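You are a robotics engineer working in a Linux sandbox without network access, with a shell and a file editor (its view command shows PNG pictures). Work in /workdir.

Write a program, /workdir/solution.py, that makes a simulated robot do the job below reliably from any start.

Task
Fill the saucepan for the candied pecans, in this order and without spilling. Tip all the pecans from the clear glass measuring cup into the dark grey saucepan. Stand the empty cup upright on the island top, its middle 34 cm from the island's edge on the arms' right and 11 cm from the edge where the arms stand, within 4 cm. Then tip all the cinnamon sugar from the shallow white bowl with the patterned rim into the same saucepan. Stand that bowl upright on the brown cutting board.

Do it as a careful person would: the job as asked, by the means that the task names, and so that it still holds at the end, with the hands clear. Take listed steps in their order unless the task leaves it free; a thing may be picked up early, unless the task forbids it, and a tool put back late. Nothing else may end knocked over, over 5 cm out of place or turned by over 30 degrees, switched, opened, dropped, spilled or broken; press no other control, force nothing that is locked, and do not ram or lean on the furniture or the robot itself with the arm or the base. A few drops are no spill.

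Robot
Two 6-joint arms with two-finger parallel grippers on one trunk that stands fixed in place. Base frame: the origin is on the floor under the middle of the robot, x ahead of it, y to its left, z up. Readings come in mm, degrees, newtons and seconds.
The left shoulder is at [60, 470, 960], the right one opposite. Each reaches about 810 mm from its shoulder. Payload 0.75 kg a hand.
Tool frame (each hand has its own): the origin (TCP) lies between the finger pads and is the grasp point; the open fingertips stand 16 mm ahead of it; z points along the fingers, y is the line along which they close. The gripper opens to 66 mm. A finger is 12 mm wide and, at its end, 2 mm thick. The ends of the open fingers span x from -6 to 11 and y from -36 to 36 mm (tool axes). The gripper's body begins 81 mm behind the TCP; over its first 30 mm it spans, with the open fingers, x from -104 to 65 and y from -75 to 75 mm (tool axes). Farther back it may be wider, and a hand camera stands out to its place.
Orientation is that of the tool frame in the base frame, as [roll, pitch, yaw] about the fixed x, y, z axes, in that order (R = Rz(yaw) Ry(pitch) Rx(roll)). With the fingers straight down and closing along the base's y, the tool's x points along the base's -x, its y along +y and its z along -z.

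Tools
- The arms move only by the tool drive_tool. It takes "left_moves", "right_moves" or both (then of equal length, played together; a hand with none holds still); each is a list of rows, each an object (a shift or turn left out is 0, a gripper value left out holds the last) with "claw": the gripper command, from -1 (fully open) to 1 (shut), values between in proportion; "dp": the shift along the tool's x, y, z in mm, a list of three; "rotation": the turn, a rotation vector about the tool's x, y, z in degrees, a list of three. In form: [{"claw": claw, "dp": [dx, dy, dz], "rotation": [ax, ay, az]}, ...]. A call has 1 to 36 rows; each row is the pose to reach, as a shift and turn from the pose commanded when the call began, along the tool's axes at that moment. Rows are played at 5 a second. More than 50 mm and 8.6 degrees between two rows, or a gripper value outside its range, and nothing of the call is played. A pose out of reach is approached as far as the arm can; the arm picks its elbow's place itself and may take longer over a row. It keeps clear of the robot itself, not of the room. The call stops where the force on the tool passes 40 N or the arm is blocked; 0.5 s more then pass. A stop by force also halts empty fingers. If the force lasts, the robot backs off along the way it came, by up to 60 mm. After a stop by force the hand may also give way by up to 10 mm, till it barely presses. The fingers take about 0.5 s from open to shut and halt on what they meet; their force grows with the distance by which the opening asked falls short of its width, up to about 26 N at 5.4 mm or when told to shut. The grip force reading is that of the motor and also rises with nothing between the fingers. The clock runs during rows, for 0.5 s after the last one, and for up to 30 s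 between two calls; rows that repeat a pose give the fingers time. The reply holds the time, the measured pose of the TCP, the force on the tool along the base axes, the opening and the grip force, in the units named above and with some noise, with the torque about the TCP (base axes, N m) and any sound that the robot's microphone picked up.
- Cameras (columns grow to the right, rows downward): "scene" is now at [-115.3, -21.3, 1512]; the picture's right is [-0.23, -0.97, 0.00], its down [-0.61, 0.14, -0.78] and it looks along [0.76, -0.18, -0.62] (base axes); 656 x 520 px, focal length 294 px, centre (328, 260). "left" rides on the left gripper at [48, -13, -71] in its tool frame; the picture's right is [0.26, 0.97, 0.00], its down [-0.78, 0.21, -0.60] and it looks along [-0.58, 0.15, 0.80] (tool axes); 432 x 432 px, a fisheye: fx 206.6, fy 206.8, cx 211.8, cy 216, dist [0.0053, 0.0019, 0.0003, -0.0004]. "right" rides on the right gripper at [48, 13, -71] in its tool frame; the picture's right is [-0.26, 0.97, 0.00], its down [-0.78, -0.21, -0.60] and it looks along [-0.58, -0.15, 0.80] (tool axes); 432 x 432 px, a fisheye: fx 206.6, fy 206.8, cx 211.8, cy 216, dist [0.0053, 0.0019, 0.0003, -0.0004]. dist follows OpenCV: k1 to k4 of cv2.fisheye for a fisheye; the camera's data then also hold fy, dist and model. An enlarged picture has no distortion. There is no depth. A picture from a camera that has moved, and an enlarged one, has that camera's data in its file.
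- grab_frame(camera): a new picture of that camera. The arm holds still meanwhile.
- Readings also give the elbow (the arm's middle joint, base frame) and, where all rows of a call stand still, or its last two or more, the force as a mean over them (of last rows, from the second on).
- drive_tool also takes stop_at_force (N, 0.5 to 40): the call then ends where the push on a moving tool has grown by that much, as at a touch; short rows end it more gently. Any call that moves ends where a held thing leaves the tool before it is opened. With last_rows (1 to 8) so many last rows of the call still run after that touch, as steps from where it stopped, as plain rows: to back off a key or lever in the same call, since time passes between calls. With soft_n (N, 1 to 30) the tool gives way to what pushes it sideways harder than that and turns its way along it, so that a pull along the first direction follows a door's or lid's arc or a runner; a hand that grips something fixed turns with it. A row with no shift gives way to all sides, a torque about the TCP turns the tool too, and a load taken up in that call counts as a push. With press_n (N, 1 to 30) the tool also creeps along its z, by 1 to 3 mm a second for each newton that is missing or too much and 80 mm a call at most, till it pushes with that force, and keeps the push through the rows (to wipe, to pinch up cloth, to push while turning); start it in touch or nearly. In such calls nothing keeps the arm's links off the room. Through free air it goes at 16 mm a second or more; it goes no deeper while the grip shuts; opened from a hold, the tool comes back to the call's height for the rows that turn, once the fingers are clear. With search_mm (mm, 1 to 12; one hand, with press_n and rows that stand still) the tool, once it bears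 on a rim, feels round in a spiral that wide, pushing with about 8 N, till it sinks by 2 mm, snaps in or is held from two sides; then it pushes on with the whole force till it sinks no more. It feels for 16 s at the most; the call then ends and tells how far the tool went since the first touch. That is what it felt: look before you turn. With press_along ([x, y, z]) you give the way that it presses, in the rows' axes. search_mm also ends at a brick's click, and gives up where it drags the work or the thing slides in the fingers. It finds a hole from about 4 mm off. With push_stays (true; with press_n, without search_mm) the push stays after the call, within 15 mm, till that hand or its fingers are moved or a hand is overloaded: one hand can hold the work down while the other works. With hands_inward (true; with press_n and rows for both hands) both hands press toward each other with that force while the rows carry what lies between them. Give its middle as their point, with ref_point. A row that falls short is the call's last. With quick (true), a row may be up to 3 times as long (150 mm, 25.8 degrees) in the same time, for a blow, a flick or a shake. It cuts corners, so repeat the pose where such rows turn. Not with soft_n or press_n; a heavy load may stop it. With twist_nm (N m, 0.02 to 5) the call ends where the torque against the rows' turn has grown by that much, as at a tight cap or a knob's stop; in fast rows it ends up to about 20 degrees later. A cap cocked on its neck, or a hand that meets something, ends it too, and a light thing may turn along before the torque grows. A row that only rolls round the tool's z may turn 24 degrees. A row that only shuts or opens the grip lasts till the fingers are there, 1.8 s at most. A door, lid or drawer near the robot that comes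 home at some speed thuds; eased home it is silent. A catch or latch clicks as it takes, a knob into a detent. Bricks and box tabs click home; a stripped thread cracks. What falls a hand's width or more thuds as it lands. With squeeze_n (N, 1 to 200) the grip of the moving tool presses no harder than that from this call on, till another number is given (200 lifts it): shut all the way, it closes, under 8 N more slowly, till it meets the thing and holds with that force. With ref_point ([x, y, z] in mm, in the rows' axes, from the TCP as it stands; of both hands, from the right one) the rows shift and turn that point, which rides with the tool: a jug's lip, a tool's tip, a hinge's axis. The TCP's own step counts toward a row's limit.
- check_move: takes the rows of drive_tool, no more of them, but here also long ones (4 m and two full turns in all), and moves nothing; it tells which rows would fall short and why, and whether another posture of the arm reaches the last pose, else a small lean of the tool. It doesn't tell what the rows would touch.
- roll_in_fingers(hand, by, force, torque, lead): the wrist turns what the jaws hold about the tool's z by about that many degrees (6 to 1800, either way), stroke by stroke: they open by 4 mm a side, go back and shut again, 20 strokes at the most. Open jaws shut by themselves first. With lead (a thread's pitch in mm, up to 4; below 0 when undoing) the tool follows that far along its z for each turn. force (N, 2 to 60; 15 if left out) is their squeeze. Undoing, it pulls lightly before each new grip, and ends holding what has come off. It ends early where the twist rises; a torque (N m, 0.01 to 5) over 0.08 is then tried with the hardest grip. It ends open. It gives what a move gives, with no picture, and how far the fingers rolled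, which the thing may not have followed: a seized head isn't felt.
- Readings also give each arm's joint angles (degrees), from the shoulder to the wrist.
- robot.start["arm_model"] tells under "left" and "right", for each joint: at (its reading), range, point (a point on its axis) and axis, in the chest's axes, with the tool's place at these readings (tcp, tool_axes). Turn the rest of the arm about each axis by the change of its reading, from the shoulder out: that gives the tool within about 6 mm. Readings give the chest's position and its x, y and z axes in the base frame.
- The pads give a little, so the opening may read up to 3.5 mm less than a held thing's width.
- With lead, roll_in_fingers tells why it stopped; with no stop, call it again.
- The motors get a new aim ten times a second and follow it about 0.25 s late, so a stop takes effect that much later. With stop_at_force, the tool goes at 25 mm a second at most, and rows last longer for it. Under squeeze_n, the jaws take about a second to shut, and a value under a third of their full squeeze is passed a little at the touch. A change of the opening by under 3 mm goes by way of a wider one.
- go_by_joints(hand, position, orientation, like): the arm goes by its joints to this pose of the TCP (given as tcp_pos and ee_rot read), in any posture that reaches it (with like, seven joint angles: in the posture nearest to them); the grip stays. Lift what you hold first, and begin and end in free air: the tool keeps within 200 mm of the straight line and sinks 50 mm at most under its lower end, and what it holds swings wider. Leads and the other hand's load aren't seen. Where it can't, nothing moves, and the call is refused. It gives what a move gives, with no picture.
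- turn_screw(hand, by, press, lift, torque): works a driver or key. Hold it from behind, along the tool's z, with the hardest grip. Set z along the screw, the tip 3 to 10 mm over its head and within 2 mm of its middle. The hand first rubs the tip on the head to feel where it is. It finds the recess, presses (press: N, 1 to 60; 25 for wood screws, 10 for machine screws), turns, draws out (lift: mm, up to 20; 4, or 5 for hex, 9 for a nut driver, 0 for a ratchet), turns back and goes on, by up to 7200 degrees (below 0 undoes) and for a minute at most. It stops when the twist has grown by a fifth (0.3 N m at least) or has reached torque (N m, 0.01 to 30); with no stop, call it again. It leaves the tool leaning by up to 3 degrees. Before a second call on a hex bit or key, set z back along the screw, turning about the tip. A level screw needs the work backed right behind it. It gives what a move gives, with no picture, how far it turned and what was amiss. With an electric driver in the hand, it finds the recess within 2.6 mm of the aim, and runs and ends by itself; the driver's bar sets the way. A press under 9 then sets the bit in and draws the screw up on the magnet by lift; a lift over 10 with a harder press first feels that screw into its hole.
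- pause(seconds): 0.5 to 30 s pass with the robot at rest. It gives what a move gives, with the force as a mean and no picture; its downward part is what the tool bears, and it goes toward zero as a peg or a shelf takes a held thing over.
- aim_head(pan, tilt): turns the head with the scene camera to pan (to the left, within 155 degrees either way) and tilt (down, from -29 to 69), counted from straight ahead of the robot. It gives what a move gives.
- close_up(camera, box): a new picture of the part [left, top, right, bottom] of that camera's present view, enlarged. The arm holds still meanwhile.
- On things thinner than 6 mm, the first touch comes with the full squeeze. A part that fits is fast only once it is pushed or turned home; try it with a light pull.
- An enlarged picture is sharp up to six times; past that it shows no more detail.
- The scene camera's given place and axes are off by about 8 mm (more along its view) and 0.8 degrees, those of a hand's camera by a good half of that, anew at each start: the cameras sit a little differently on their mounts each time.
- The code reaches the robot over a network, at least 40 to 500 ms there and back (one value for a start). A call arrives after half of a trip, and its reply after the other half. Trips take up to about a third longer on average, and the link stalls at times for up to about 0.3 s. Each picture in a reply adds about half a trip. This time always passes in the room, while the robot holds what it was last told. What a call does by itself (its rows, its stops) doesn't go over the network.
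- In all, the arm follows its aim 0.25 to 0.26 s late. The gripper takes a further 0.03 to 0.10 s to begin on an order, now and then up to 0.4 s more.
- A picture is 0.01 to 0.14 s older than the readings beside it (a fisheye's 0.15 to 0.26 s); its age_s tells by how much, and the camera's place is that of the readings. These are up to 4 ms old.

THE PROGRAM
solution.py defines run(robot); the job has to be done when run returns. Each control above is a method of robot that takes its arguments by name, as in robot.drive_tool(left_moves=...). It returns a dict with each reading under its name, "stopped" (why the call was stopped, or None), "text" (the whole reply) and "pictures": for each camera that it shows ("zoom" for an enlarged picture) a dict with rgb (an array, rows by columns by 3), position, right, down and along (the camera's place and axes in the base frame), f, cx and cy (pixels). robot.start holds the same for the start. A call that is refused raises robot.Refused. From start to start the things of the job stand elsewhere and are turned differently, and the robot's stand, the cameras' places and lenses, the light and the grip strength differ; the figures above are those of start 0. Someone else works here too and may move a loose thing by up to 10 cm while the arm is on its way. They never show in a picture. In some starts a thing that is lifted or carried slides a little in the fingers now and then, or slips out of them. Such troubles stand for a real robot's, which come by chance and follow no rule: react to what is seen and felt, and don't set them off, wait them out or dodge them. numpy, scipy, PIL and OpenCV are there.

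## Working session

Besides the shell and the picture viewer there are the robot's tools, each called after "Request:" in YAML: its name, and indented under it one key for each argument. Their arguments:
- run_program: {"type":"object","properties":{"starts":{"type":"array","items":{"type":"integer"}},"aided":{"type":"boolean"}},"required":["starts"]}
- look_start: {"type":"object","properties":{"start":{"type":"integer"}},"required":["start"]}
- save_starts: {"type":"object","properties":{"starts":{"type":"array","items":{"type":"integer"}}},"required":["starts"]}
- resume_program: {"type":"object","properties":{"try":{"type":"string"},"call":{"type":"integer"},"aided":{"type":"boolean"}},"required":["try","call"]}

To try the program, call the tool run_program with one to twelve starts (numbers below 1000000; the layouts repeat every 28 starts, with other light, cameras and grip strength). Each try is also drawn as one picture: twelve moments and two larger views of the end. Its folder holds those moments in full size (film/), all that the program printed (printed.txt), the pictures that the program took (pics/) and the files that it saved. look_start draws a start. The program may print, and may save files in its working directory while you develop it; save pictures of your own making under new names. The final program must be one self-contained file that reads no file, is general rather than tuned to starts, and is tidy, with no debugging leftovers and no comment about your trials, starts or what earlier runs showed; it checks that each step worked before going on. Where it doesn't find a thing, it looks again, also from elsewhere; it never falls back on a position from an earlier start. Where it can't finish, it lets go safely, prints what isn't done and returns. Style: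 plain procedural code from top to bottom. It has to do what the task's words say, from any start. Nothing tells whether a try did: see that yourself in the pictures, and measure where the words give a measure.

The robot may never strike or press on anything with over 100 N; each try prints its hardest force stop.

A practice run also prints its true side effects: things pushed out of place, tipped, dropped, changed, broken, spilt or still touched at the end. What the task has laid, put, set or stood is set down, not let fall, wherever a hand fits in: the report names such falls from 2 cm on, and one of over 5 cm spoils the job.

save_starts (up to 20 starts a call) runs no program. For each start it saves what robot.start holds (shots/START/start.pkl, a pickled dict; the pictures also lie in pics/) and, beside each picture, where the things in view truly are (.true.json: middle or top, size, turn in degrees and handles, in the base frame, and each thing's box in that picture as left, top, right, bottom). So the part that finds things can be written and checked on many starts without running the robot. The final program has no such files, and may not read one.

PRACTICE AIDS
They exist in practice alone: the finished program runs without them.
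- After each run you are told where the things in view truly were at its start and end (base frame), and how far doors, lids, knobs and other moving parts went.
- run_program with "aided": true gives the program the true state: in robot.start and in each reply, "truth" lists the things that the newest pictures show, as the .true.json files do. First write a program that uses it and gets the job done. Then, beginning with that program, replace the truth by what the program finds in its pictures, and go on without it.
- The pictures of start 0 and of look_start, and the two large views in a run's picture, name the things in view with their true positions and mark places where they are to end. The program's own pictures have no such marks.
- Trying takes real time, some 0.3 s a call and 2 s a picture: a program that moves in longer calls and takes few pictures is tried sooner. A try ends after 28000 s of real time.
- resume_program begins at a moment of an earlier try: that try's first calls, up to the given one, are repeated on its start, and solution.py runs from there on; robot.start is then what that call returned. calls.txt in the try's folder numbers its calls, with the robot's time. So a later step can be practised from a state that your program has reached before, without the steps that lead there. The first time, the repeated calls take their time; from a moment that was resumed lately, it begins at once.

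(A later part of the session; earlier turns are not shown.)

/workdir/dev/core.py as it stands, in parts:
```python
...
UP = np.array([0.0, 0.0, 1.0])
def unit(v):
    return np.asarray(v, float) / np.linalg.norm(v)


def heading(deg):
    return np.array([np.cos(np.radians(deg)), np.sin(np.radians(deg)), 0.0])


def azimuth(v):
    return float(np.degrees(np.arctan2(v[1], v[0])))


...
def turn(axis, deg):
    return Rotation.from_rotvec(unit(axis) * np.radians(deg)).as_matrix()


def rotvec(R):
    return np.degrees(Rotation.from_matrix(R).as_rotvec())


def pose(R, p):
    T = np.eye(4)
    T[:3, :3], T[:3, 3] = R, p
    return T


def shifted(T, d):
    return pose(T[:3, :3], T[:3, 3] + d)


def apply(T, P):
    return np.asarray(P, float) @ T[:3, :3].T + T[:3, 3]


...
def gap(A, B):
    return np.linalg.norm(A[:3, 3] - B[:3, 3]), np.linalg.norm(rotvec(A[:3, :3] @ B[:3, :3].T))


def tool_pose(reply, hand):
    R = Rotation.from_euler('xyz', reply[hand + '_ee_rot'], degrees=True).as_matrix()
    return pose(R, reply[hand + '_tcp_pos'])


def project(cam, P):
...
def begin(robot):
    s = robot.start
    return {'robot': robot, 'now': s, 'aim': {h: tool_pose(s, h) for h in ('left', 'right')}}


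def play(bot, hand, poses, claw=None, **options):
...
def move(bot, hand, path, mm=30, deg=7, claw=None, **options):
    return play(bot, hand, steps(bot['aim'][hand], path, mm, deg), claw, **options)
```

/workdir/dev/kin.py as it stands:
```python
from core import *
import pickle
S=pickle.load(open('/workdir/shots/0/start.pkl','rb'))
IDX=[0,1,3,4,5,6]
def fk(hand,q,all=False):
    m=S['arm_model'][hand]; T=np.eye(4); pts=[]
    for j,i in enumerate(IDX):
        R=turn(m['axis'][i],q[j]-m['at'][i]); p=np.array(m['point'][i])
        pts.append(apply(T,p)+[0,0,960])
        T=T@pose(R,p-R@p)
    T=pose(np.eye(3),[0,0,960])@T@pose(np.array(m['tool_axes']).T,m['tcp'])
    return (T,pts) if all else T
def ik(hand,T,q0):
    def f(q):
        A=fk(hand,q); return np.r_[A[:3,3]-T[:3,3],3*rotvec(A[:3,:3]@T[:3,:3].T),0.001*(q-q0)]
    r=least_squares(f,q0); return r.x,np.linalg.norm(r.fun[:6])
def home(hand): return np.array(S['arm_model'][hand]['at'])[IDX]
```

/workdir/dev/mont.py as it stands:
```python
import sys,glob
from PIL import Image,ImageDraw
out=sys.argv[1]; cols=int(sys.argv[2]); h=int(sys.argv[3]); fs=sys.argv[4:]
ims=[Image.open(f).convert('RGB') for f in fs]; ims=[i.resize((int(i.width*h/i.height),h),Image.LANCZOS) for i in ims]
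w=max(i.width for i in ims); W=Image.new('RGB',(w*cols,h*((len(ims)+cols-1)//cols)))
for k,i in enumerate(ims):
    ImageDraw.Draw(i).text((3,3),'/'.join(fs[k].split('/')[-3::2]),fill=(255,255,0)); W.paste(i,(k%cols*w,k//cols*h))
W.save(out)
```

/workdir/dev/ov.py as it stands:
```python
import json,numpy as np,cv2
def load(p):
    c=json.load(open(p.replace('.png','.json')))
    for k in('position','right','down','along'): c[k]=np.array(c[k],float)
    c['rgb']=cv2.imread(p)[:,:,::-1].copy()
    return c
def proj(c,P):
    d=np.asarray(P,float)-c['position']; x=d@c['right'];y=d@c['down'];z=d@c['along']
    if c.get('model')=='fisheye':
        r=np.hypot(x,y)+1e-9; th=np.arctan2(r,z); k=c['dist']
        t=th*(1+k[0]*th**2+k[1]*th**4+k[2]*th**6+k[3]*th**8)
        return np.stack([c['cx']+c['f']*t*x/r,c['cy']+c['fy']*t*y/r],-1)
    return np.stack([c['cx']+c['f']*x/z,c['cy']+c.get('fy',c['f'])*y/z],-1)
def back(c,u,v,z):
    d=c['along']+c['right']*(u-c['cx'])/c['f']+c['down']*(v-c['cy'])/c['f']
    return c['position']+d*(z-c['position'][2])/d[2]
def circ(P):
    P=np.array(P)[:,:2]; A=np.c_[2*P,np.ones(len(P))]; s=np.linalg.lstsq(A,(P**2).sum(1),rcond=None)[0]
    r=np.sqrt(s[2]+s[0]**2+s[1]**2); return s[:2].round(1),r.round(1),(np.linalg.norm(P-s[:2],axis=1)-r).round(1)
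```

View /workdir/dev/m.png

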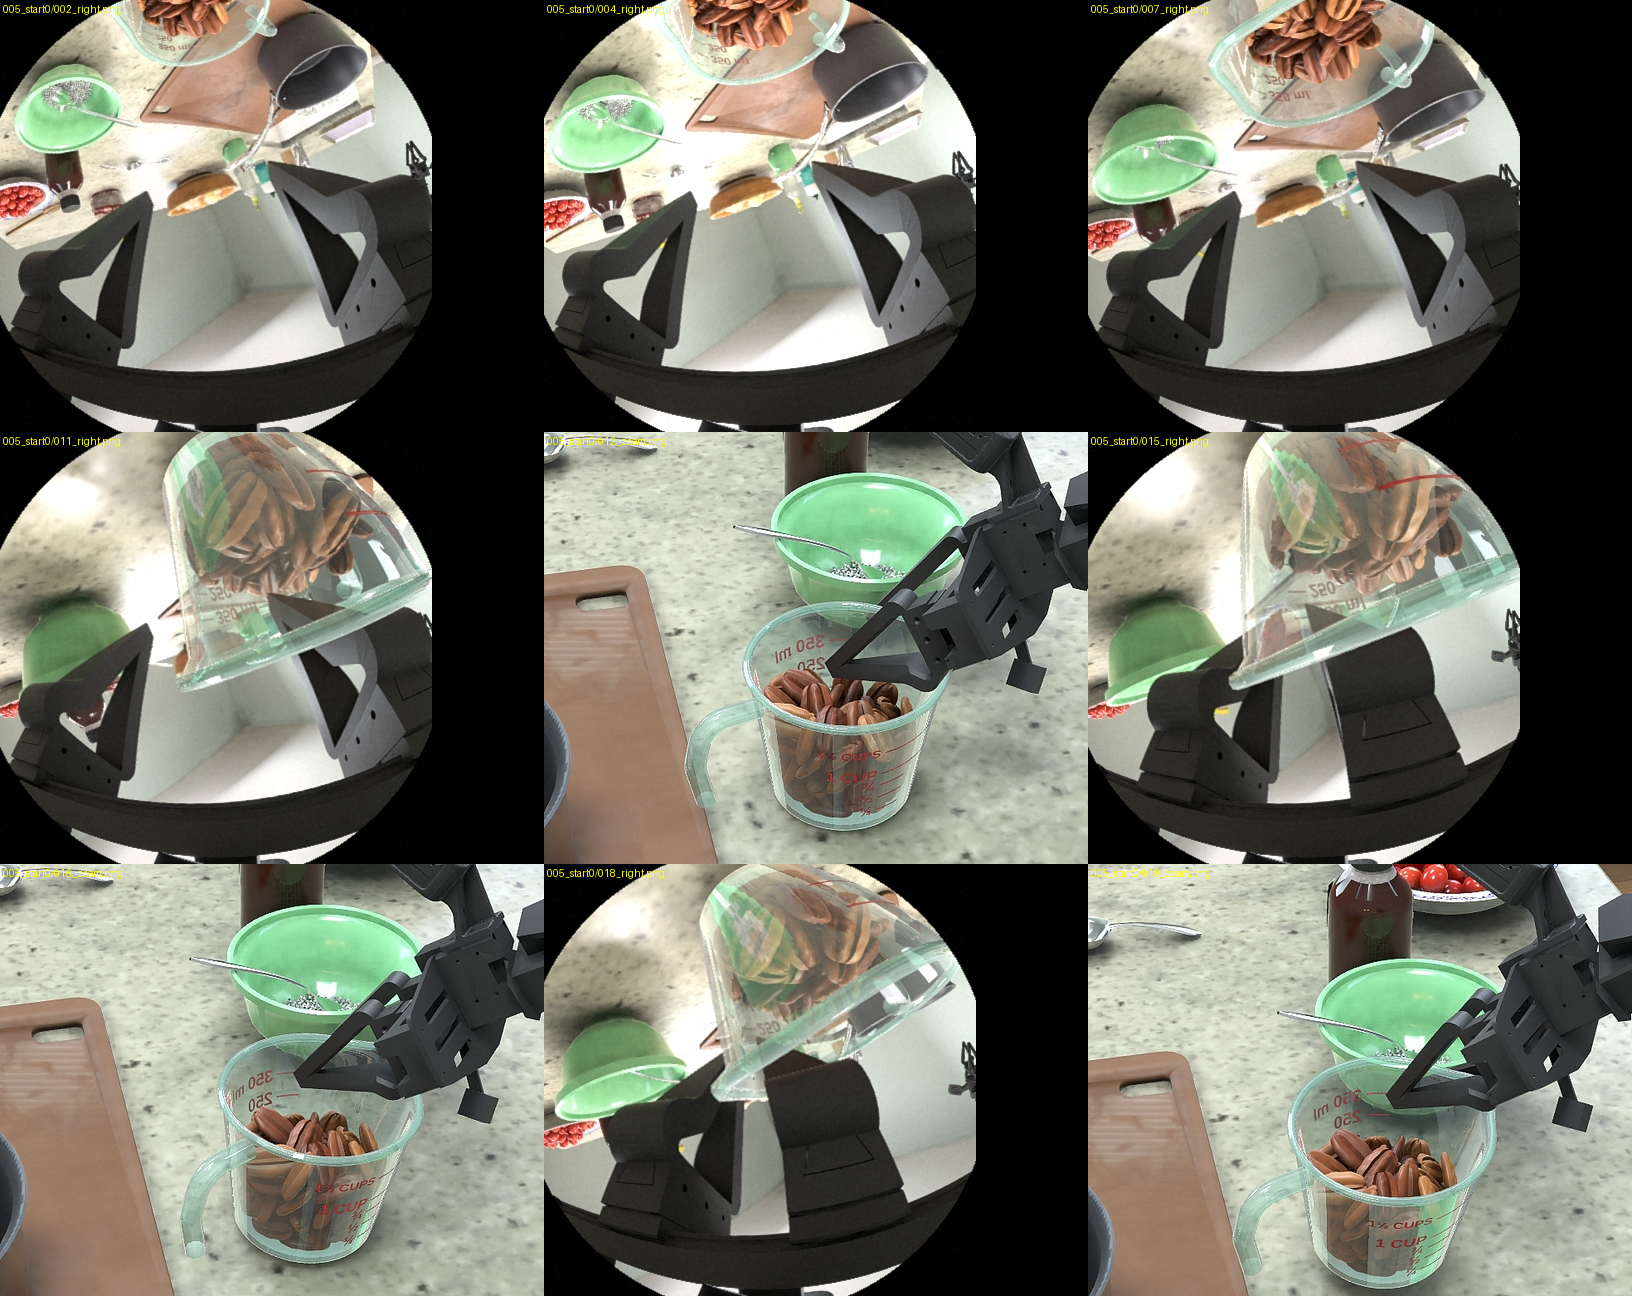

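```bash
cd /workdir/dev; cat > t1.py <<'EOF'
from ov import *
import sys
def ring(c,r,z): a=np.linspace(0,2*np.pi,90); return np.c_[c[0]+r*np.cos(a),c[1]+r*np.sin(a),z+0*a]
out=[]
for f in sys.argv[1:]:
    c=load(f); im=cv2.resize(c['rgb'],None,fx=2,fy=2,interpolation=cv2.INTER_CUBIC)
    for P in (ring((490,-197),55,1007),ring((459.5,47),91,1006),ring((656,-263),65,984),ring((494,235),77,970)):
        for u in proj(c,P): cv2.circle(im,(int(u[0]*2+.5),int(u[1]*2+.5)),1,(255,0,0),-1)
    out.append(im[:560])
cv2.imwrite('m.png',np.hstack(out)[:,:,::-1])
EOF
python3 t1.py ../runs/005_start0/pics/002_right.png ../runs/005_start0/pics/011_right.png
```

```text
(no output)
```

View /workdir/dev/m.png

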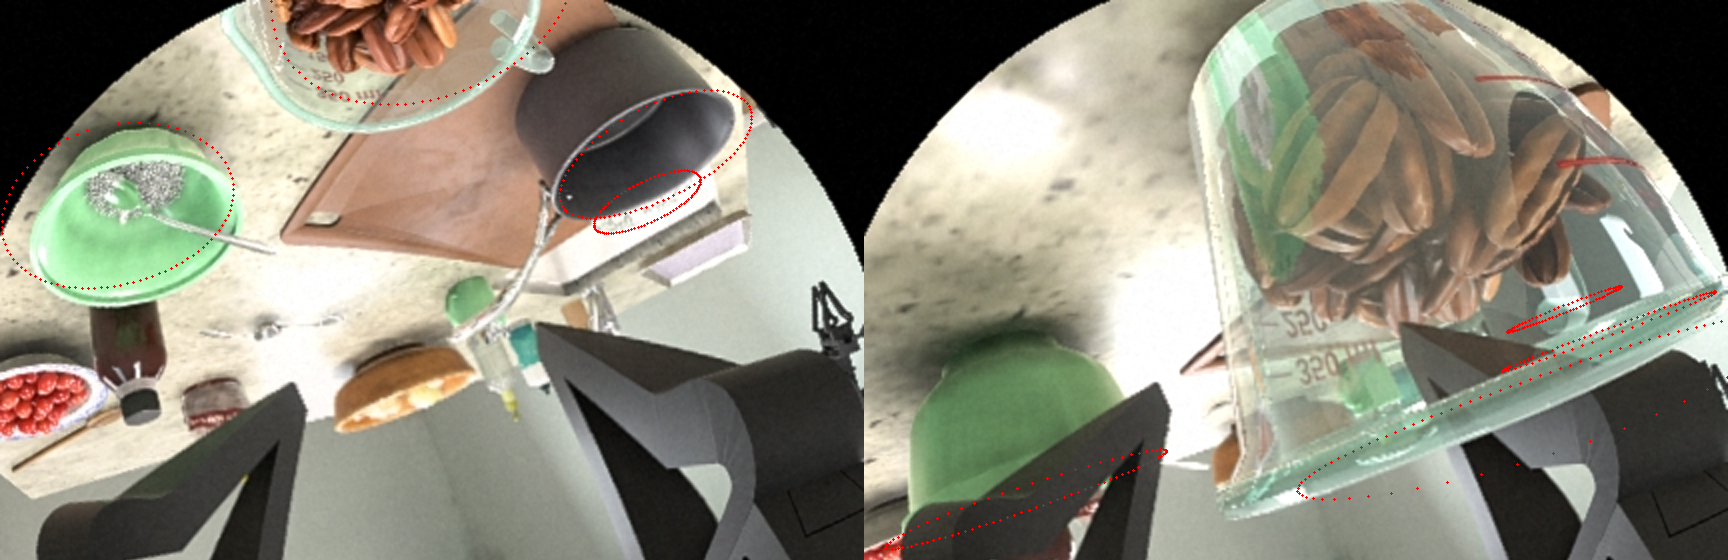

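```bash
cd /workdir; cat > dev/expc.py <<'EOF'


WATCH=['glass measuring cup']
def grasp(C,r,g,s,a,depth,side=1,fwd=0):
    e=heading(g); t=heading(g+90*side)
    wd=-(np.cos(np.radians(s))*UP+np.sin(np.radians(s))*e); n=np.cos(np.radians(s))*e-np.sin(np.radians(s))*UP
    z=np.cos(np.radians(a))*wd+np.sin(np.radians(a))*t; y=-n*side; x=np.cross(y,z)
    return pose(np.c_[x,y,z],C+r*e+depth*wd+fwd*t)
def truth(bot,name):
    for t in bot['now'].get('truth',[]):
        if t['name']==name: return t
def rep(bot,hand,tag):
    n=bot['now']; T=tool_pose(n,hand); A=bot['aim'][hand]
    s=' '.join('%s %s y%s t%s %s'%(t['name'][:5],t['centre'],t['yaw'],t['tilt'],t['foot_top_z']) for t in n.get('truth',[]) if t['name'] in WATCH)
    print(tag,n['stopped'] or '','p',T[:3,3].round(),'off',(T[:3,3]-A[:3,3]).round(),rotvec(T[:3,:3]@A[:3,:3].T).round(1),'Fz',n[hand+'_ft_force'][2],'w',n[hand+'_gripper_width'],n[hand+'_grip_force'],s)
def zoom(bot,P,h=55):
    c=bot['scene']; u=project(c,P)
    return bot['robot'].close_up(camera='scene',box=[int(u[0]-h),int(u[1]-h*0.8),int(u[0]+h),int(u[1]+h*0.8)])
def settle(bot,hand,T,n=1):
    for i in range(n):
        M=tool_pose(bot['now'],hand); A=bot['aim'][hand]
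        move(bot,hand,[pose(T[:3,:3]@M[:3,:3].T@A[:3,:3],A[:3,3]+T[:3,3]-M[:3,3])],mm=10)
def cup_centre(bot):
    t=truth(bot,'glass measuring cup'); return np.array([*t['centre'][:2],1008.])+18*heading(t['yaw']),t['yaw']
EOF
cat > dev/exp2.py <<'EOF'
def run(robot):
    bot=begin(robot); bot['scene']=robot.start['pictures']['scene']
    h='right'
    for a,depth in ((30,14),(45,14),(15,14)):
        print('== a',a,'depth',depth)
        C,yaw=cup_centre(bot)
        G=grasp(C,53,yaw-115,8,a,depth,-1,4)
        move(bot,h,[shifted(G,[0,0,100])],claw=-0.3); rep(bot,h,'above')
        if a==30: robot.grab_frame(camera=h)
        move(bot,h,[shifted(G,[0,0,4])],mm=15); settle(bot,h,G); rep(bot,h,'at')
        if a==30: robot.grab_frame(camera=h)
        play(bot,h,[bot['aim'][h]]*3,claw=1); rep(bot,h,'shut')
        A0=bot['aim'][h]
        move(bot,h,[shifted(A0,[0,0,100])],mm=10); rep(bot,h,'lift')
        move(bot,h,[shifted(A0,[0,0,70])],mm=5); rep(bot,h,'lower')
        move(bot,h,[shifted(A0,[0,0,110])],mm=5); rep(bot,h,'lift')
        robot.grab_frame(camera=h); zoom(bot,C+[0,0,40])
        for z in (50,40,30,20,10,0,-10):
            move(bot,h,[shifted(A0,[0,0,z])],mm=10); rep(bot,h,'down %d'%z)
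        play(bot,h,[bot['aim'][h]]*3,claw=-0.3); rep(bot,h,'open')
        move(bot,h,[shifted(A0,[0,0,100])],mm=15); rep(bot,h,'up')
EOF
cat dev/core.py dev/expc.py dev/exp2.py > solution.py
```

```text
(no output)
```

Request:
run_program:
  starts: [0]
  aided: true

```text
start 0: the program ran to its end; ended at 71 s after 56 calls; force stops 0; side effects: none; picture: runs/006_start0/film.png
truly, at the start (base frame, mm): glass measuring cup middle [484.0, -179.0, 961.0], turned -75.0 degrees; saucepan middle [548.0, 47.0, 988.0], turned 0.0 degrees; island top middle [940.0, 427.0, 898.0], turned 90.0 degrees; patterned bowl middle [494.0, 235.0, 946.0], turned 91.0 degrees
truly, at the end (base frame, mm): glass measuring cup middle [473.0, -160.0, 961.0], turned -68.0 degrees; saucepan middle [548.0, 47.0, 988.0], turned 0.0 degrees; island top middle [940.0, 427.0, 898.0], turned 90.0 degrees; patterned bowl middle [494.0, 235.0, 946.0], turned 91.0 degrees; sugar spoon middle [656.0, -235.0, 962.0], turned -88.0 degrees; small green bowl middle [656.0, -263.0, 949.0], turned 90.0 degrees; island top drawer middle [504.0, -120.0, 752.0], slid to 0.0 (shut 0.0, open 390.0); bottle cap middle [767.0, -262.0, 1044.0], turned 98.0 degrees; cutting board middle [572.0, 106.0, 918.0], turned 89.0 degrees; vanilla bottle middle [767.0, -262.0, 982.0], turned 98.0 degrees
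truly, parts that move: island top drawer slides from 0 (shut) to 390 (open) mm: 0 at the start, 0 to 0 on the way, 0 at the end
down -10  p [ 435. -176.  995.] off [-0.  2. 16.] [ 0.6 -1.4  0.2] Fz 16.9 w 8.2 25.6 glass [475.0, -166.0, 963.0] y-70.0 t2 [913.0, 1013.0]
open  p [ 435. -175.  996.] off [-0.  3. 17.] [ 0.7 -1.5  0.3] Fz 1.6 w 42.9 0.1 glass [476.0, -165.0, 961.0] y-70.0 t0 [915.0, 1008.0]
up  p [ 439. -178. 1071.] off [  4.  -0. -18.] [-1.4  1.6 -0.2] Fz -9.6 w 42.9 0.0 glass [476.0, -165.0, 961.0] y-70.0 t0 [915.0, 1008.0]
== a 15 depth 14
above  p [ 432. -174. 1093.] off [ 0. -1. -2.] [-0.2 -0.1 -0.3] Fz -9.3 w 42.9 0.0 glass [476.0, -165.0, 961.0] y-70.0 t0 [915.0, 1008.0]
at  p [ 431. -173.  993.] off [1. 0. 3.] [-0.2 -0.5 -0.1] Fz 7.0 w 42.9 0.1 glass [476.0, -165.0, 961.0] y-70.0 t0 [915.0, 1008.0]
shut  p [ 434. -174.  993.] off [ 3. -1.  3.] [-0.  -0.7 -0.3] Fz 6.4 w 5.1 26.1 glass [475.0, -164.0, 961.0] y-67.0 t0 [915.0, 1008.0]
lift  p [ 429. -174. 1082.] off [-1. -1. -9.] [-1.1  0.9  0.3] Fz -15.5 w 4.7 26.1 glass [468.0, -164.0, 1045.0] y-68.0 t7 [989.0, 1101.0]
lower  p [ 431. -173. 1052.] off [ 1. -0. -8.] [-1.2  0.9 -0.1] Fz 2.3 w 4.7 26.0 glass [469.0, -163.0, 1015.0] y-69.0 t7 [960.0, 1071.0]
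lift  p [ 429. -174. 1093.] off [-1. -1. -7.] [-1.   0.8  0. ] Fz -16.6 w 4.7 25.6 glass [468.0, -164.0, 1056.0] y-68.0 t7 [1000.0, 1112.0]
down 50  p [ 431. -174. 1031.] off [  1.  -1. -10.] [-1.4  1.1 -0.4] Fz 0.8 w 4.7 26.2 glass [469.0, -164.0, 994.0] y-69.0 t7 [937.0, 1050.0]
down 40  p [ 432. -173. 1023.] off [ 1. -0. -7.] [-1.3  0.9 -0.4] Fz 3.1 w 4.7 26.0 glass [470.0, -163.0, 987.0] y-69.0 t7 [931.0, 1043.0]
down 30  p [ 431. -173. 1014.] off [ 1. -0. -6.] [-1.2  0.8 -0.2] Fz 1.5 w 4.7 25.9 glass [470.0, -163.0, 978.0] y-69.0 t7 [922.0, 1034.0]
down 20  p [ 431. -174. 1006.] off [ 1. -1. -5.] [-1.   0.6 -0.4] Fz 2.5 w 4.7 26.1 glass [470.0, -164.0, 969.0] y-69.0 t7 [913.0, 1025.0]
down 10  p [ 431. -172. 1000.] off [ 1.  1. -1.] [-0.7  0.2 -0.1] Fz 5.7 w 4.7 25.9 glass [471.0, -162.0, 964.0] y-68.0 t4 [912.0, 1017.0]
down 0  p [ 432. -171.  994.] off [2. 2. 4.] [-0.3 -0.3  0. ] Fz 10.4 w 5.1 26.1 glass [473.0, -161.0, 962.0] y-68.0 t1 [914.0, 1009.0]
down -10  p [ 432. -171.  993.] off [ 2.  2. 13.] [ 0.4 -1.2 -0.1] Fz 21.6 w 4.7 25.8 glass [473.0, -160.0, 961.0] y-68.0 t0 [915.0, 1008.0]
open  p [ 431. -172.  982.] off [1. 1. 1.] [-0.2 -0.4 -0.1] Fz 6.6 w 42.9 0.1 glass [473.0, -160.0, 961.0] y-68.0 t0 [915.0, 1008.0]
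up  p [ 430. -172. 1077.] off [ -0.   1. -13.] [-1.2  1.2 -0.1] Fz -8.4 w 42.9 0.1 glass [473.0, -160.0, 961.0] y-68.0 t0 [915.0, 1008.0]
```

```bash
cd /workdir; head -27 runs/006_start0/printed.txt; python3 dev/mont.py dev/m.png 4 380 $(ls runs/006_start0/pics/*.png | grep -v /000_)
```

```text
== a 30 depth 14
above  p [ 437. -188. 1091.] off [-2. -5. -3.] [-0.8  0.4 -0.3] Fz -6.4 w 42.9 0.0 glass [484.0, -179.0, 961.0] y-75.0 t0 [915.0, 1008.0]
at  p [ 440. -184.  994.] off [ 2. -2.  3.] [-0.5 -0.8 -0.4] Fz 6.7 w 42.9 0.1 glass [484.0, -179.0, 961.0] y-75.0 t0 [915.0, 1008.0]
shut  p [ 441. -184.  994.] off [ 3. -2.  3.] [-0.1 -1.  -0.2] Fz 7.7 w 6.2 26.0 glass [482.0, -176.0, 961.0] y-71.0 t0 [914.0, 1008.0]
lift  p [ 440. -182. 1065.] off [  2.   0. -26.] [-2.   2.6 -0.4] Fz -13.5 w 5.9 25.9 glass [478.0, -174.0, 1028.0] y-72.0 t7 [972.0, 1084.0]
lower  p [ 440. -183. 1043.] off [  2.  -0. -18.] [-1.8  2.1 -0.5] Fz 0.7 w 5.9 26.2 glass [478.0, -174.0, 1006.0] y-72.0 t6 [951.0, 1062.0]
lift  p [ 440. -182. 1077.] off [  2.   0. -24.] [-1.8  2.4 -0.4] Fz -13.6 w 5.9 25.9 glass [478.0, -174.0, 1040.0] y-72.0 t7 [984.0, 1096.0]
down 50  p [ 439. -183. 1028.] off [  1.  -0. -13.] [-1.5  1.6 -0.3] Fz 1.1 w 5.9 26.3 glass [477.0, -174.0, 992.0] y-72.0 t6 [936.0, 1047.0]
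down 40  p [ 438. -183. 1020.] off [  1.  -1. -10.] [-1.3  1.4 -0.4] Fz 1.0 w 5.9 26.2 glass [477.0, -174.0, 984.0] y-72.0 t6 [929.0, 1040.0]
down 30  p [ 437. -184. 1013.] off [-0. -1. -8.] [-1.2  1.2 -0.3] Fz 0.5 w 5.9 26.7 glass [476.0, -175.0, 977.0] y-72.0 t6 [921.0, 1032.0]
down 20  p [ 437. -184. 1006.] off [-0. -2. -4.] [-1.1  0.8 -0.4] Fz 2.0 w 5.9 26.1 glass [476.0, -175.0, 971.0] y-72.0 t5 [916.0, 1025.0]
down 10  p [ 437. -184.  999.] off [-0. -1. -1.] [-0.7  0.3 -0.3] Fz 5.6 w 5.9 26.3 glass [477.0, -174.0, 965.0] y-71.0 t4 [912.0, 1018.0]
down 0  p [ 437. -182.  995.] off [-1.  0.  5.] [-0.3 -0.4  0.1] Fz 9.6 w 5.9 26.1 glass [477.0, -173.0, 962.0] y-71.0 t1 [914.0, 1011.0]
down -10  p [ 438. -181.  993.] off [ 1.  2. 13.] [ 0.4 -1.2  0. ] Fz 18.9 w 6.2 26.0 glass [479.0, -172.0, 961.0] y-71.0 t0 [915.0, 1008.0]
open  p [ 437. -182.  986.] off [-0.  0.  5.] [-0.1 -0.4  0.1] Fz 6.2 w 43.3 0.1 glass [479.0, -172.0, 961.0] y-72.0 t0 [915.0, 1008.0]
up  p [ 441. -182. 1072.] off [  4.   0. -19.] [-1.4  1.8  0.2] Fz -9.1 w 43.3 0.2 glass [479.0, -172.0, 961.0] y-72.0 t0 [915.0, 1008.0]
== a 45 depth 14
above  p [ 439. -177. 1080.] off [  4.   2. -14.] [-1.7  1.5 -0. ] Fz 4.5 w 43.3 0.1 glass [479.0, -172.0, 961.0] y-72.0 t0 [915.0, 1008.0]
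at  p [ 434. -178.  994.] off [-1. -1.  5.] [-0.3 -0.7  0.4] Fz 6.8 w 43.3 0.1 glass [479.0, -172.0, 961.0] y-72.0 t0 [915.0, 1008.0]
shut  p [ 436. -180.  994.] off [ 1. -2.  5.] [-0.3 -0.6 -0.1] Fz 5.3 w 8.2 26.0 glass [476.0, -171.0, 963.0] y-70.0 t3 [912.0, 1013.0]
lift  p [ 438. -177. 1060.] off [  3.   1. -29.] [-2.3  3.3 -0.2] Fz -13.5 w 7.8 25.9 glass [474.0, -169.0, 1022.0] y-70.0 t8 [964.0, 1080.0]
lower  p [ 437. -178. 1042.] off [  2.  -0. -17.] [-1.9  2.2 -0.3] Fz -0.4 w 7.8 25.9 glass [473.0, -169.0, 1005.0] y-70.0 t7 [947.0, 1062.0]
lift  p [ 439. -177. 1070.] off [  4.   0. -29.] [-2.3  3.3 -0.3] Fz -14.2 w 7.8 26.5 glass [474.0, -168.0, 1031.0] y-70.0 t8 [973.0, 1090.0]
down 50  p [ 436. -179. 1031.] off [ 1. -1. -8.] [-1.5  1.3  0. ] Fz 0.6 w 7.8 25.9 glass [472.0, -169.0, 994.0] y-70.0 t6 [937.0, 1050.0]
down 40  p [ 435. -179. 1024.] off [ 0. -1. -6.] [-1.3  0.9 -0.2] Fz 1.9 w 7.8 26.3 glass [472.0, -169.0, 987.0] y-70.0 t6 [930.0, 1043.0]
down 30  p [ 434. -179. 1015.] off [-1. -1. -4.] [-1.2  0.6 -0.1] Fz 2.3 w 7.8 25.9 glass [471.0, -169.0, 978.0] y-70.0 t6 [922.0, 1034.0]
down 20  p [ 435. -179. 1006.] off [-0. -1. -3.] [-1.1  0.6 -0. ] Fz 2.9 w 7.8 26.0 glass [472.0, -168.0, 969.0] y-70.0 t6 [913.0, 1025.0]
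```

View /workdir/dev/m.png

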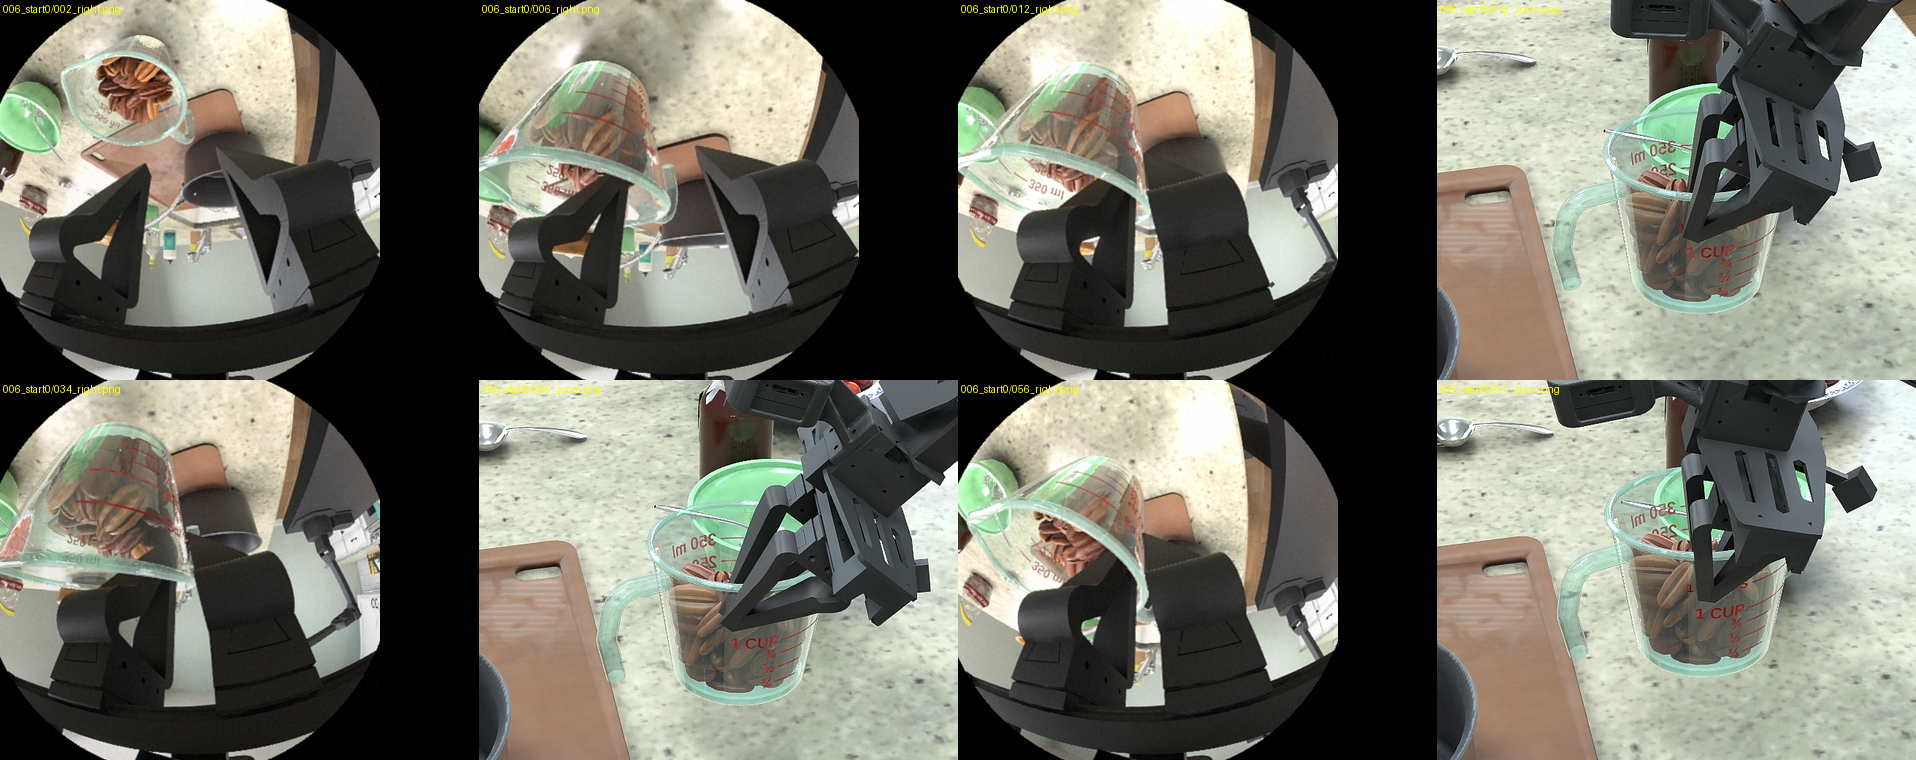

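```bash
cd /workdir/dev; cat > scan.py <<'EOF'
from kin import *
exec(open('expc.py').read())
def joints(hand,T):
    sh=np.array([60,470 if hand=='left' else -470,960.]); L1,L2=305.8,300
    z=T[:3,2]; w=T[:3,3]-199.7*z-sh; D=np.linalg.norm(w)
    out=unit([w[0],w[1],0]); side=np.cross(UP,out)
    e=np.arcsin(w[2]/D)-np.arccos(np.clip((D*D+L2*L2-L1*L1)/(2*D*L2),-1,1))
    f=np.cos(e)*out+np.sin(e)*UP; dn=np.cross(side,f)
    bend=np.degrees(np.arccos(z@f)); roll=np.degrees(np.arctan2(z@side,z@dn))
    ax=unit(np.cross(f,z)); tw=np.degrees(np.arctan2(ax@T[:3,0],ax@T[:3,1]))
    return D,roll,bend,tw
HAND=np.array([[x,y,z] for x in(-30,30) for y in (-75,-38,0,38,75) for z in(-81,-111)]+[[65,y,z] for y in(-25,25) for z in(-60,-95)]+[[x,y,z] for x,z in((-104,-81),(-135,-110),(-135,-160)) for y in(-28,28)]+[[x,y,z] for x in(-40,40) for y in(-40,40) for z in(-150,-200,-235)]+[[x,y,-50] for x in(-18,18) for y in(-42,42)],float)
def ring(r,z,n=36): a=np.linspace(0,2*np.pi,n,endpoint=False); return np.c_[r*np.cos(a),r*np.sin(a),z+0*a]
CUP=np.vstack([ring(56-14*s,-93*s) for s in np.linspace(0,1,8)]+[[[-r,0,z] for r,z in((70,-15),(85,-20),(96,-35),(98,-60))]])
BOWL=np.vstack([ring(r,z) for r,z in((78,0),(68,-13),(57,-26),(42,-40),(33,-49))])
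def floor(P,pan):
    d=P[:,:2]-pan[:2]; r=np.linalg.norm(d,axis=1)
    h=np.where((r>70)&(r<110),1006.,np.where(r<=70,990,975))
    h=np.where((np.abs(d[:,1])<40)&(d[:,0]>80)&(d[:,0]<290),np.minimum(1056,1006+(d[:,0]-80)*0.55),h)
    return h
def plan(hand,G,shape,r,lipaz,d,pan,tilts,short,clear=22):
    out=[]; lip=r*heading(lipaz)
    for th in tilts:
        R=turn(heading(d+90),th)@turn(UP,d-lipaz)
        L=pan-short*heading(d); V=pose(R,L-R@lip); T=V@G
        P=np.vstack([apply(V,shape),apply(T,HAND)])
        up=(floor(P,pan)+clear-P[:,2]).max()
        out.append((shifted(T,[0,0,up]),up))
    return out
if __name__=='__main__':
  import sys
  for a in (30,40):
    G=grasp(np.zeros(3),53,-115,8,a,14,-1,4)
    for pan in ([510,97],[460,47],[460,-53]):
        pan=np.array([*pan,1006.]); al=azimuth(pan-[60,-470,0]); res=[]
        for psi in (0,15,30,45,65):
            for dd in range(-180,-59,10):
                p=plan('right',G,CUP,55,65-psi,al+dd,pan,(40,55,70,85,100,120),25)
                J=np.array([joints('right',T) for T,_ in p])
                if J[:,0].max()<600: res.append((psi,dd,J[:,0].max().round(),J[:,2].min().round(),J[:,2].max().round(),J[[0,-1],1].round().tolist(),J[[0,-1],3].round().tolist(),[round(u) for _,u in p]))
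        print('a',a,'pan',pan)
        res=[r for r in res if r[3]>12]
        for psi in (0,15,30,45,65):
            rr=sorted([r for r in res if r[0]==psi],key=lambda r:r[2])
            if rr: print('  ',*rr[0],' dd range',min(r[1] for r in rr),max(r[1] for r in rr))
EOF
python3 scan.py
```

```text
a 30 pan [ 510.   97. 1006.]
a 30 pan [ 460.   47. 1006.]
   45 -110 593.0 50.0 75.0 [41.0, 148.0] [-23.0, -74.0] [85, 65, 39, 20, 44, 98]  dd range -120 -100
   65 -130 579.0 32.0 75.0 [40.0, 166.0] [-34.0, -116.0] [85, 65, 39, 43, 84, 133]  dd range -140 -100
a 30 pan [ 460.  -53. 1006.]
   0 -80 585.0 81.0 91.0 [33.0, 109.0] [3.0, 4.0] [85, 65, 39, 19, 7, 58]  dd range -100 -70
   15 -90 564.0 67.0 87.0 [37.0, 120.0] [-8.0, -28.0] [85, 65, 39, 20, 12, 40]  dd range -130 -70
   30 -100 544.0 56.0 84.0 [42.0, 134.0] [-21.0, -53.0] [85, 65, 39, 19, 30, 66]  dd range -130 -60
   45 -110 528.0 47.0 83.0 [48.0, 148.0] [-35.0, -78.0] [85, 65, 39, 20, 44, 98]  dd range -170 -60
   65 -130 512.0 32.0 84.0 [51.0, 167.0] [-47.0, -118.0] [85, 65, 39, 43, 84, 133]  dd range -180 -60
a 40 pan [ 510.   97. 1006.]
a 40 pan [ 460.   47. 1006.]
   15 -90 594.0 58.0 71.0 [36.0, 125.0] [-5.0, -25.0] [85, 65, 39, 20, 15, 42]  dd range -100 -80
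   30 -100 576.0 47.0 71.0 [44.0, 144.0] [-20.0, -54.0] [85, 65, 39, 19, 35, 68]  dd range -120 -70
   45 -110 564.0 40.0 73.0 [54.0, 160.0] [-38.0, -81.0] [85, 65, 39, 26, 63, 104]  dd range -130 -80
   65 -130 554.0 29.0 78.0 [63.0, 177.0] [-56.0, -121.0] [85, 65, 42, 70, 107, 144]  dd range -160 -90
a 40 pan [ 460.  -53. 1006.]
   0 -80 551.0 63.0 84.0 [34.0, 110.0] [-2.0, -5.0] [85, 65, 39, 19, 7, 32]  dd range -120 -70
   15 -90 529.0 52.0 80.0 [42.0, 126.0] [-15.0, -33.0] [85, 65, 39, 20, 15, 42]  dd range -120 -60
   30 -100 511.0 43.0 79.0 [52.0, 144.0] [-31.0, -59.0] [85, 65, 39, 19, 35, 68]  dd range -160 -60
   45 -110 497.0 37.0 82.0 [64.0, 160.0] [-51.0, -83.0] [85, 65, 39, 26, 63, 104]  dd range -180 -60
   65 -130 485.0 26.0 88.0 [80.0, 178.0] [-76.0, -122.0] [85, 65, 42, 70, 107, 144]  dd range -180 -60
```

```bash
cd /workdir; python3 - <<'EOF'
s=open('dev/scan.py').read()
s=s[s.index('def joints'):s.index("if __name__")]
open('dev/expp.py','w').write(s)
EOF
cat > dev/exp3.py <<'EOF'
def follow(bot,h,path,**k):
    M=tool_pose(bot['now'],h); A=bot['aim'][h]
    dp=A[:3,3]-M[:3,3]; dR=A[:3,:3]@M[:3,:3].T
    move(bot,h,[pose(dR@T[:3,:3],T[:3,3]+dp) for T in path],**k)
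def run(robot):
    bot=begin(robot); bot['scene']=robot.start['pictures']['scene']
    h='right'
    C,yaw=cup_centre(bot)
    t=truth(bot,'saucepan'); pan=np.array([t['centre'][0]-88.5,t['centre'][1],1006.])
    G=grasp(C,53,yaw-115,8,45,14,-1,5)
    move(bot,h,[shifted(G,[0,0,100])],claw=-0.3); rep(bot,h,'above')
    move(bot,h,[shifted(G,[0,0,4])],mm=15); settle(bot,h,G); rep(bot,h,'at')
    play(bot,h,[bot['aim'][h]]*3,claw=1); rep(bot,h,'shut')
    A0=bot['aim'][h]
    move(bot,h,[shifted(A0,[0,0,140])],mm=15); rep(bot,h,'lift')
    G0=grasp(np.zeros(3),53,-115,8,45,14,-1,5)
    al=azimuth(pan-[60,-470,0])
    tilts=(35,50,60,70,80,90,100,110,120)
    p=plan(h,G0,CUP,55,65-20,al-95,pan,tilts,15,30)
    for th,(T,up) in zip(tilts,p):
        follow(bot,h,[T],mm=15,deg=3); rep(bot,h,'tilt %d up %d err %s'%(th,up,np.round(gap(T,tool_pose(bot['now'],h)))))
        zoom(bot,pan+[0,0,40],80)
        if th in(70,120): robot.grab_frame(camera=h)
    follow(bot,h,[T for T,_ in p[::-1]],mm=20,deg=6); rep(bot,h,'back')
    move(bot,h,[shifted(A0,[0,0,140])],mm=20,deg=6); rep(bot,h,'back')
    robot.grab_frame(camera=h)
    move(bot,h,[shifted(A0,[0,0,0])],mm=10); rep(bot,h,'down')
    play(bot,h,[bot['aim'][h]]*3,claw=-0.3); rep(bot,h,'open')
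    move(bot,h,[shifted(A0,[0,0,100])],mm=15); rep(bot,h,'up')
    move(bot,h,[tool_pose(robot.start,h)]); rep(bot,h,'home')
    zoom(bot,pan,80)
EOF
cat dev/core.py dev/expc.py dev/expp.py dev/exp3.py > solution.py
```

```text
(no output)
```

Request:
run_program:
  starts: [0]
  aided: true

```text
start 0: the program ran to its end; ended at 48 s after 33 calls; force stops 2, the hardest at 40 N; side effects: saucepan was pushed out of place; picture: runs/007_start0/film.png
truly, at the start (base frame, mm): glass measuring cup middle [484.0, -179.0, 961.0], turned -75.0 degrees; saucepan middle [548.0, 47.0, 988.0], turned 0.0 degrees; island top middle [940.0, 427.0, 898.0], turned 90.0 degrees; patterned bowl middle [494.0, 235.0, 946.0], turned 91.0 degrees
truly, at the end (base frame, mm): glass measuring cup middle [461.0, -147.0, 979.0], turned -56.0 degrees; saucepan middle [555.0, -106.0, 989.0], turned 26.0 degrees; island top middle [940.0, 427.0, 898.0], turned 90.0 degrees; patterned bowl middle [494.0, 235.0, 946.0], turned 91.0 degrees; cutting board top [572.0, 106.0, 921.0], turned 90.0 degrees
truly, parts that move: island top drawer slides from 0 (shut) to 390 (open) mm: 0 at the start, 0 to 0 on the way, 0 at the end
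8 26.0 glass [390.0, 129.0, 1121.0] y-92.0 t38 [1026.0, 1217.0]
tilt 50 up 79 err [27.  2.]  p [ 385.  108. 1131.] off [  5.   9. -42.] [-4.1  1.5  0.1] Fz 2.3 w 7.8 25.9 glass [395.0, 132.0, 1085.0] y-102.0 t54 [981.0, 1189.0]
tilt 60 up 65 err [31.  5.] stopped in row 4 (right hand): the force on the tool passed its limit at 40 N (the readings are from after the stop); the commanded pose is now the measured one p [ 394.  100. 1125.] off [0. 0. 0.] [0. 0. 0.] Fz -11.5 w 7.4 25.9 glass [401.0, 127.0, 1079.0] y-106.0 t60 [974.0, 1184.0]
tilt 70 up 49 err [25.  2.]  p [ 407.   89. 1125.] off [  3.   8. -24.] [-2.1  0.7  0.1] Fz -2.7 w 7.4 25.9 glass [407.0, 123.0, 1084.0] y-118.0 t73 [980.0, 1188.0]
tilt 80 up 33 err [5. 0.]  p [ 418.   70. 1136.] off [  5.   9. -28.] [-2.1  0.8 -0. ] Fz -5.0 w 7.4 25.9 glass [413.0, 111.0, 1100.0] y-129.0 t84 [1000.0, 1199.0]
tilt 90 up 21 err [16.  1.]  p [ 427.   54. 1148.] off [  2.   6. -12.] [-1.1 -0.1 -0.1] Fz -1.9 w 7.4 26.1 glass [418.0, 99.0, 1119.0] y-139.0 t94 [1020.0, 1217.0]
tilt 100 up 31 err [17.  2.]  p [ 438.   42. 1159.] off [-4.  3.  4.] [-0.2 -1.4  0.1] Fz -0.3 w 7.8 26.9 glass [427.0, 89.0, 1134.0] y-148.0 t101 [1032.0, 1237.0]
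tilt 110 up 40 err [3. 0.]  p [ 457.   32. 1153.] off [-3.  3.  7.] [-0.  -1.5 -0.2] Fz 1.3 w 7.4 26.2 glass [446.0, 82.0, 1134.0] y-158.0 t109 [1028.0, 1239.0]
tilt 120 up 53 err [3. 1.]  p [ 470.   22. 1154.] off [-2.  4.  5.] [-0.3 -1.1  0. ] Fz 0.2 w 7.4 26.2 glass [456.0, 73.0, 1142.0] y-165.0 t119 [1037.0, 1248.0]
back  p [ 372.  108. 1148.] off [-1.  1.  0.] [-0.1  0.3 -0.2] Fz -15.4 w 7.0 25.8 glass [393.0, 128.0, 1103.0] y-92.0 t42 [1004.0, 1202.0]
back stopped in row 4 (right hand): the force on the tool passed its limit at 40 N (the readings are from after the stop); the commanded pose is now the measured one p [ 386.   82. 1110.] off [0. 0. 0.] [0. 0. 0.] Fz -11.9 w 7.0 25.7 glass [408.0, 99.0, 1064.0] y-90.0 t37 [969.0, 1158.0]
down  p [ 434. -165. 1005.] off [-3. 16. 14.] [ 2.5 -1.5  1.6] Fz 12.7 w 6.2 26.1 glass [475.0, -140.0, 981.0] y-56.0 t19 [907.0, 1054.0]
open  p [ 437. -166. 1008.] off [-1. 15. 17.] [ 3.2 -1.7  1.1] Fz 2.7 w 42.5 0.1 glass [465.0, -145.0, 980.0] y-60.0 t17 [908.0, 1051.0]
up  p [ 437. -178. 1077.] off [ -1.   3. -13.] [0.5 1.6 0.3] Fz -8.4 w 42.9 0.0 glass [461.0, -147.0, 979.0] y-56.0 t17 [908.0, 1050.0]
home  p [ 300. -467. 1148.] off [ -0.   3. -10.] [2.2 0.4 0.5] Fz -8.9 w 42.9 0.0 glass [461.0, -147.0, 979.0] y-56.0 t17 [908.0, 1050.0]
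```

```bash
cd /workdir; head -6 runs/007_start0/printed.txt; python3 dev/mont.py dev/m.png 4 360 $(ls runs/007_start0/pics/*.png | grep -v /000_ | head -12)
```

```text
above  p [ 439. -187. 1092.] off [-1. -4. -2.] [-0.9  0.2 -0.1] Fz -4.9 w 42.9 0.0 glass [484.0, -179.0, 961.0] y-75.0 t0 [915.0, 1008.0]
at  p [ 440. -183.  994.] off [ 3. -2.  3.] [-0.4 -0.7  0.1] Fz 6.6 w 42.9 0.0 glass [484.0, -179.0, 961.0] y-75.0 t0 [915.0, 1008.0]
shut  p [ 442. -184.  994.] off [ 4. -3.  4.] [-0.  -0.9 -0.2] Fz 6.8 w 8.6 26.2 glass [482.0, -178.0, 962.0] y-74.0 t2 [914.0, 1010.0]
lift  p [ 443. -180. 1101.] off [  6.   1. -30.] [-2.2  3.1 -0.3] Fz -15.3 w 7.8 25.6 glass [479.0, -173.0, 1063.0] y-73.0 t7 [1005.0, 1120.0]
tilt 35 up 98 err [14.  3.]  p [ 368.  112. 1166.] off [  3.   2. -17.] [-2.2  0.5 -0.2] Fz -18.2 w 7.8 26.0 glass [390.0, 129.0, 1121.0] y-92.0 t38 [1026.0, 1217.0]
tilt 50 up 79 err [27.  2.]  p [ 385.  108. 1131.] off [  5.   9. -42.] [-4.1  1.5  0.1] Fz 2.3 w 7.8 25.9 glass [395.0, 132.0, 1085.0] y-102.0 t54 [981.0, 1189.0]
```

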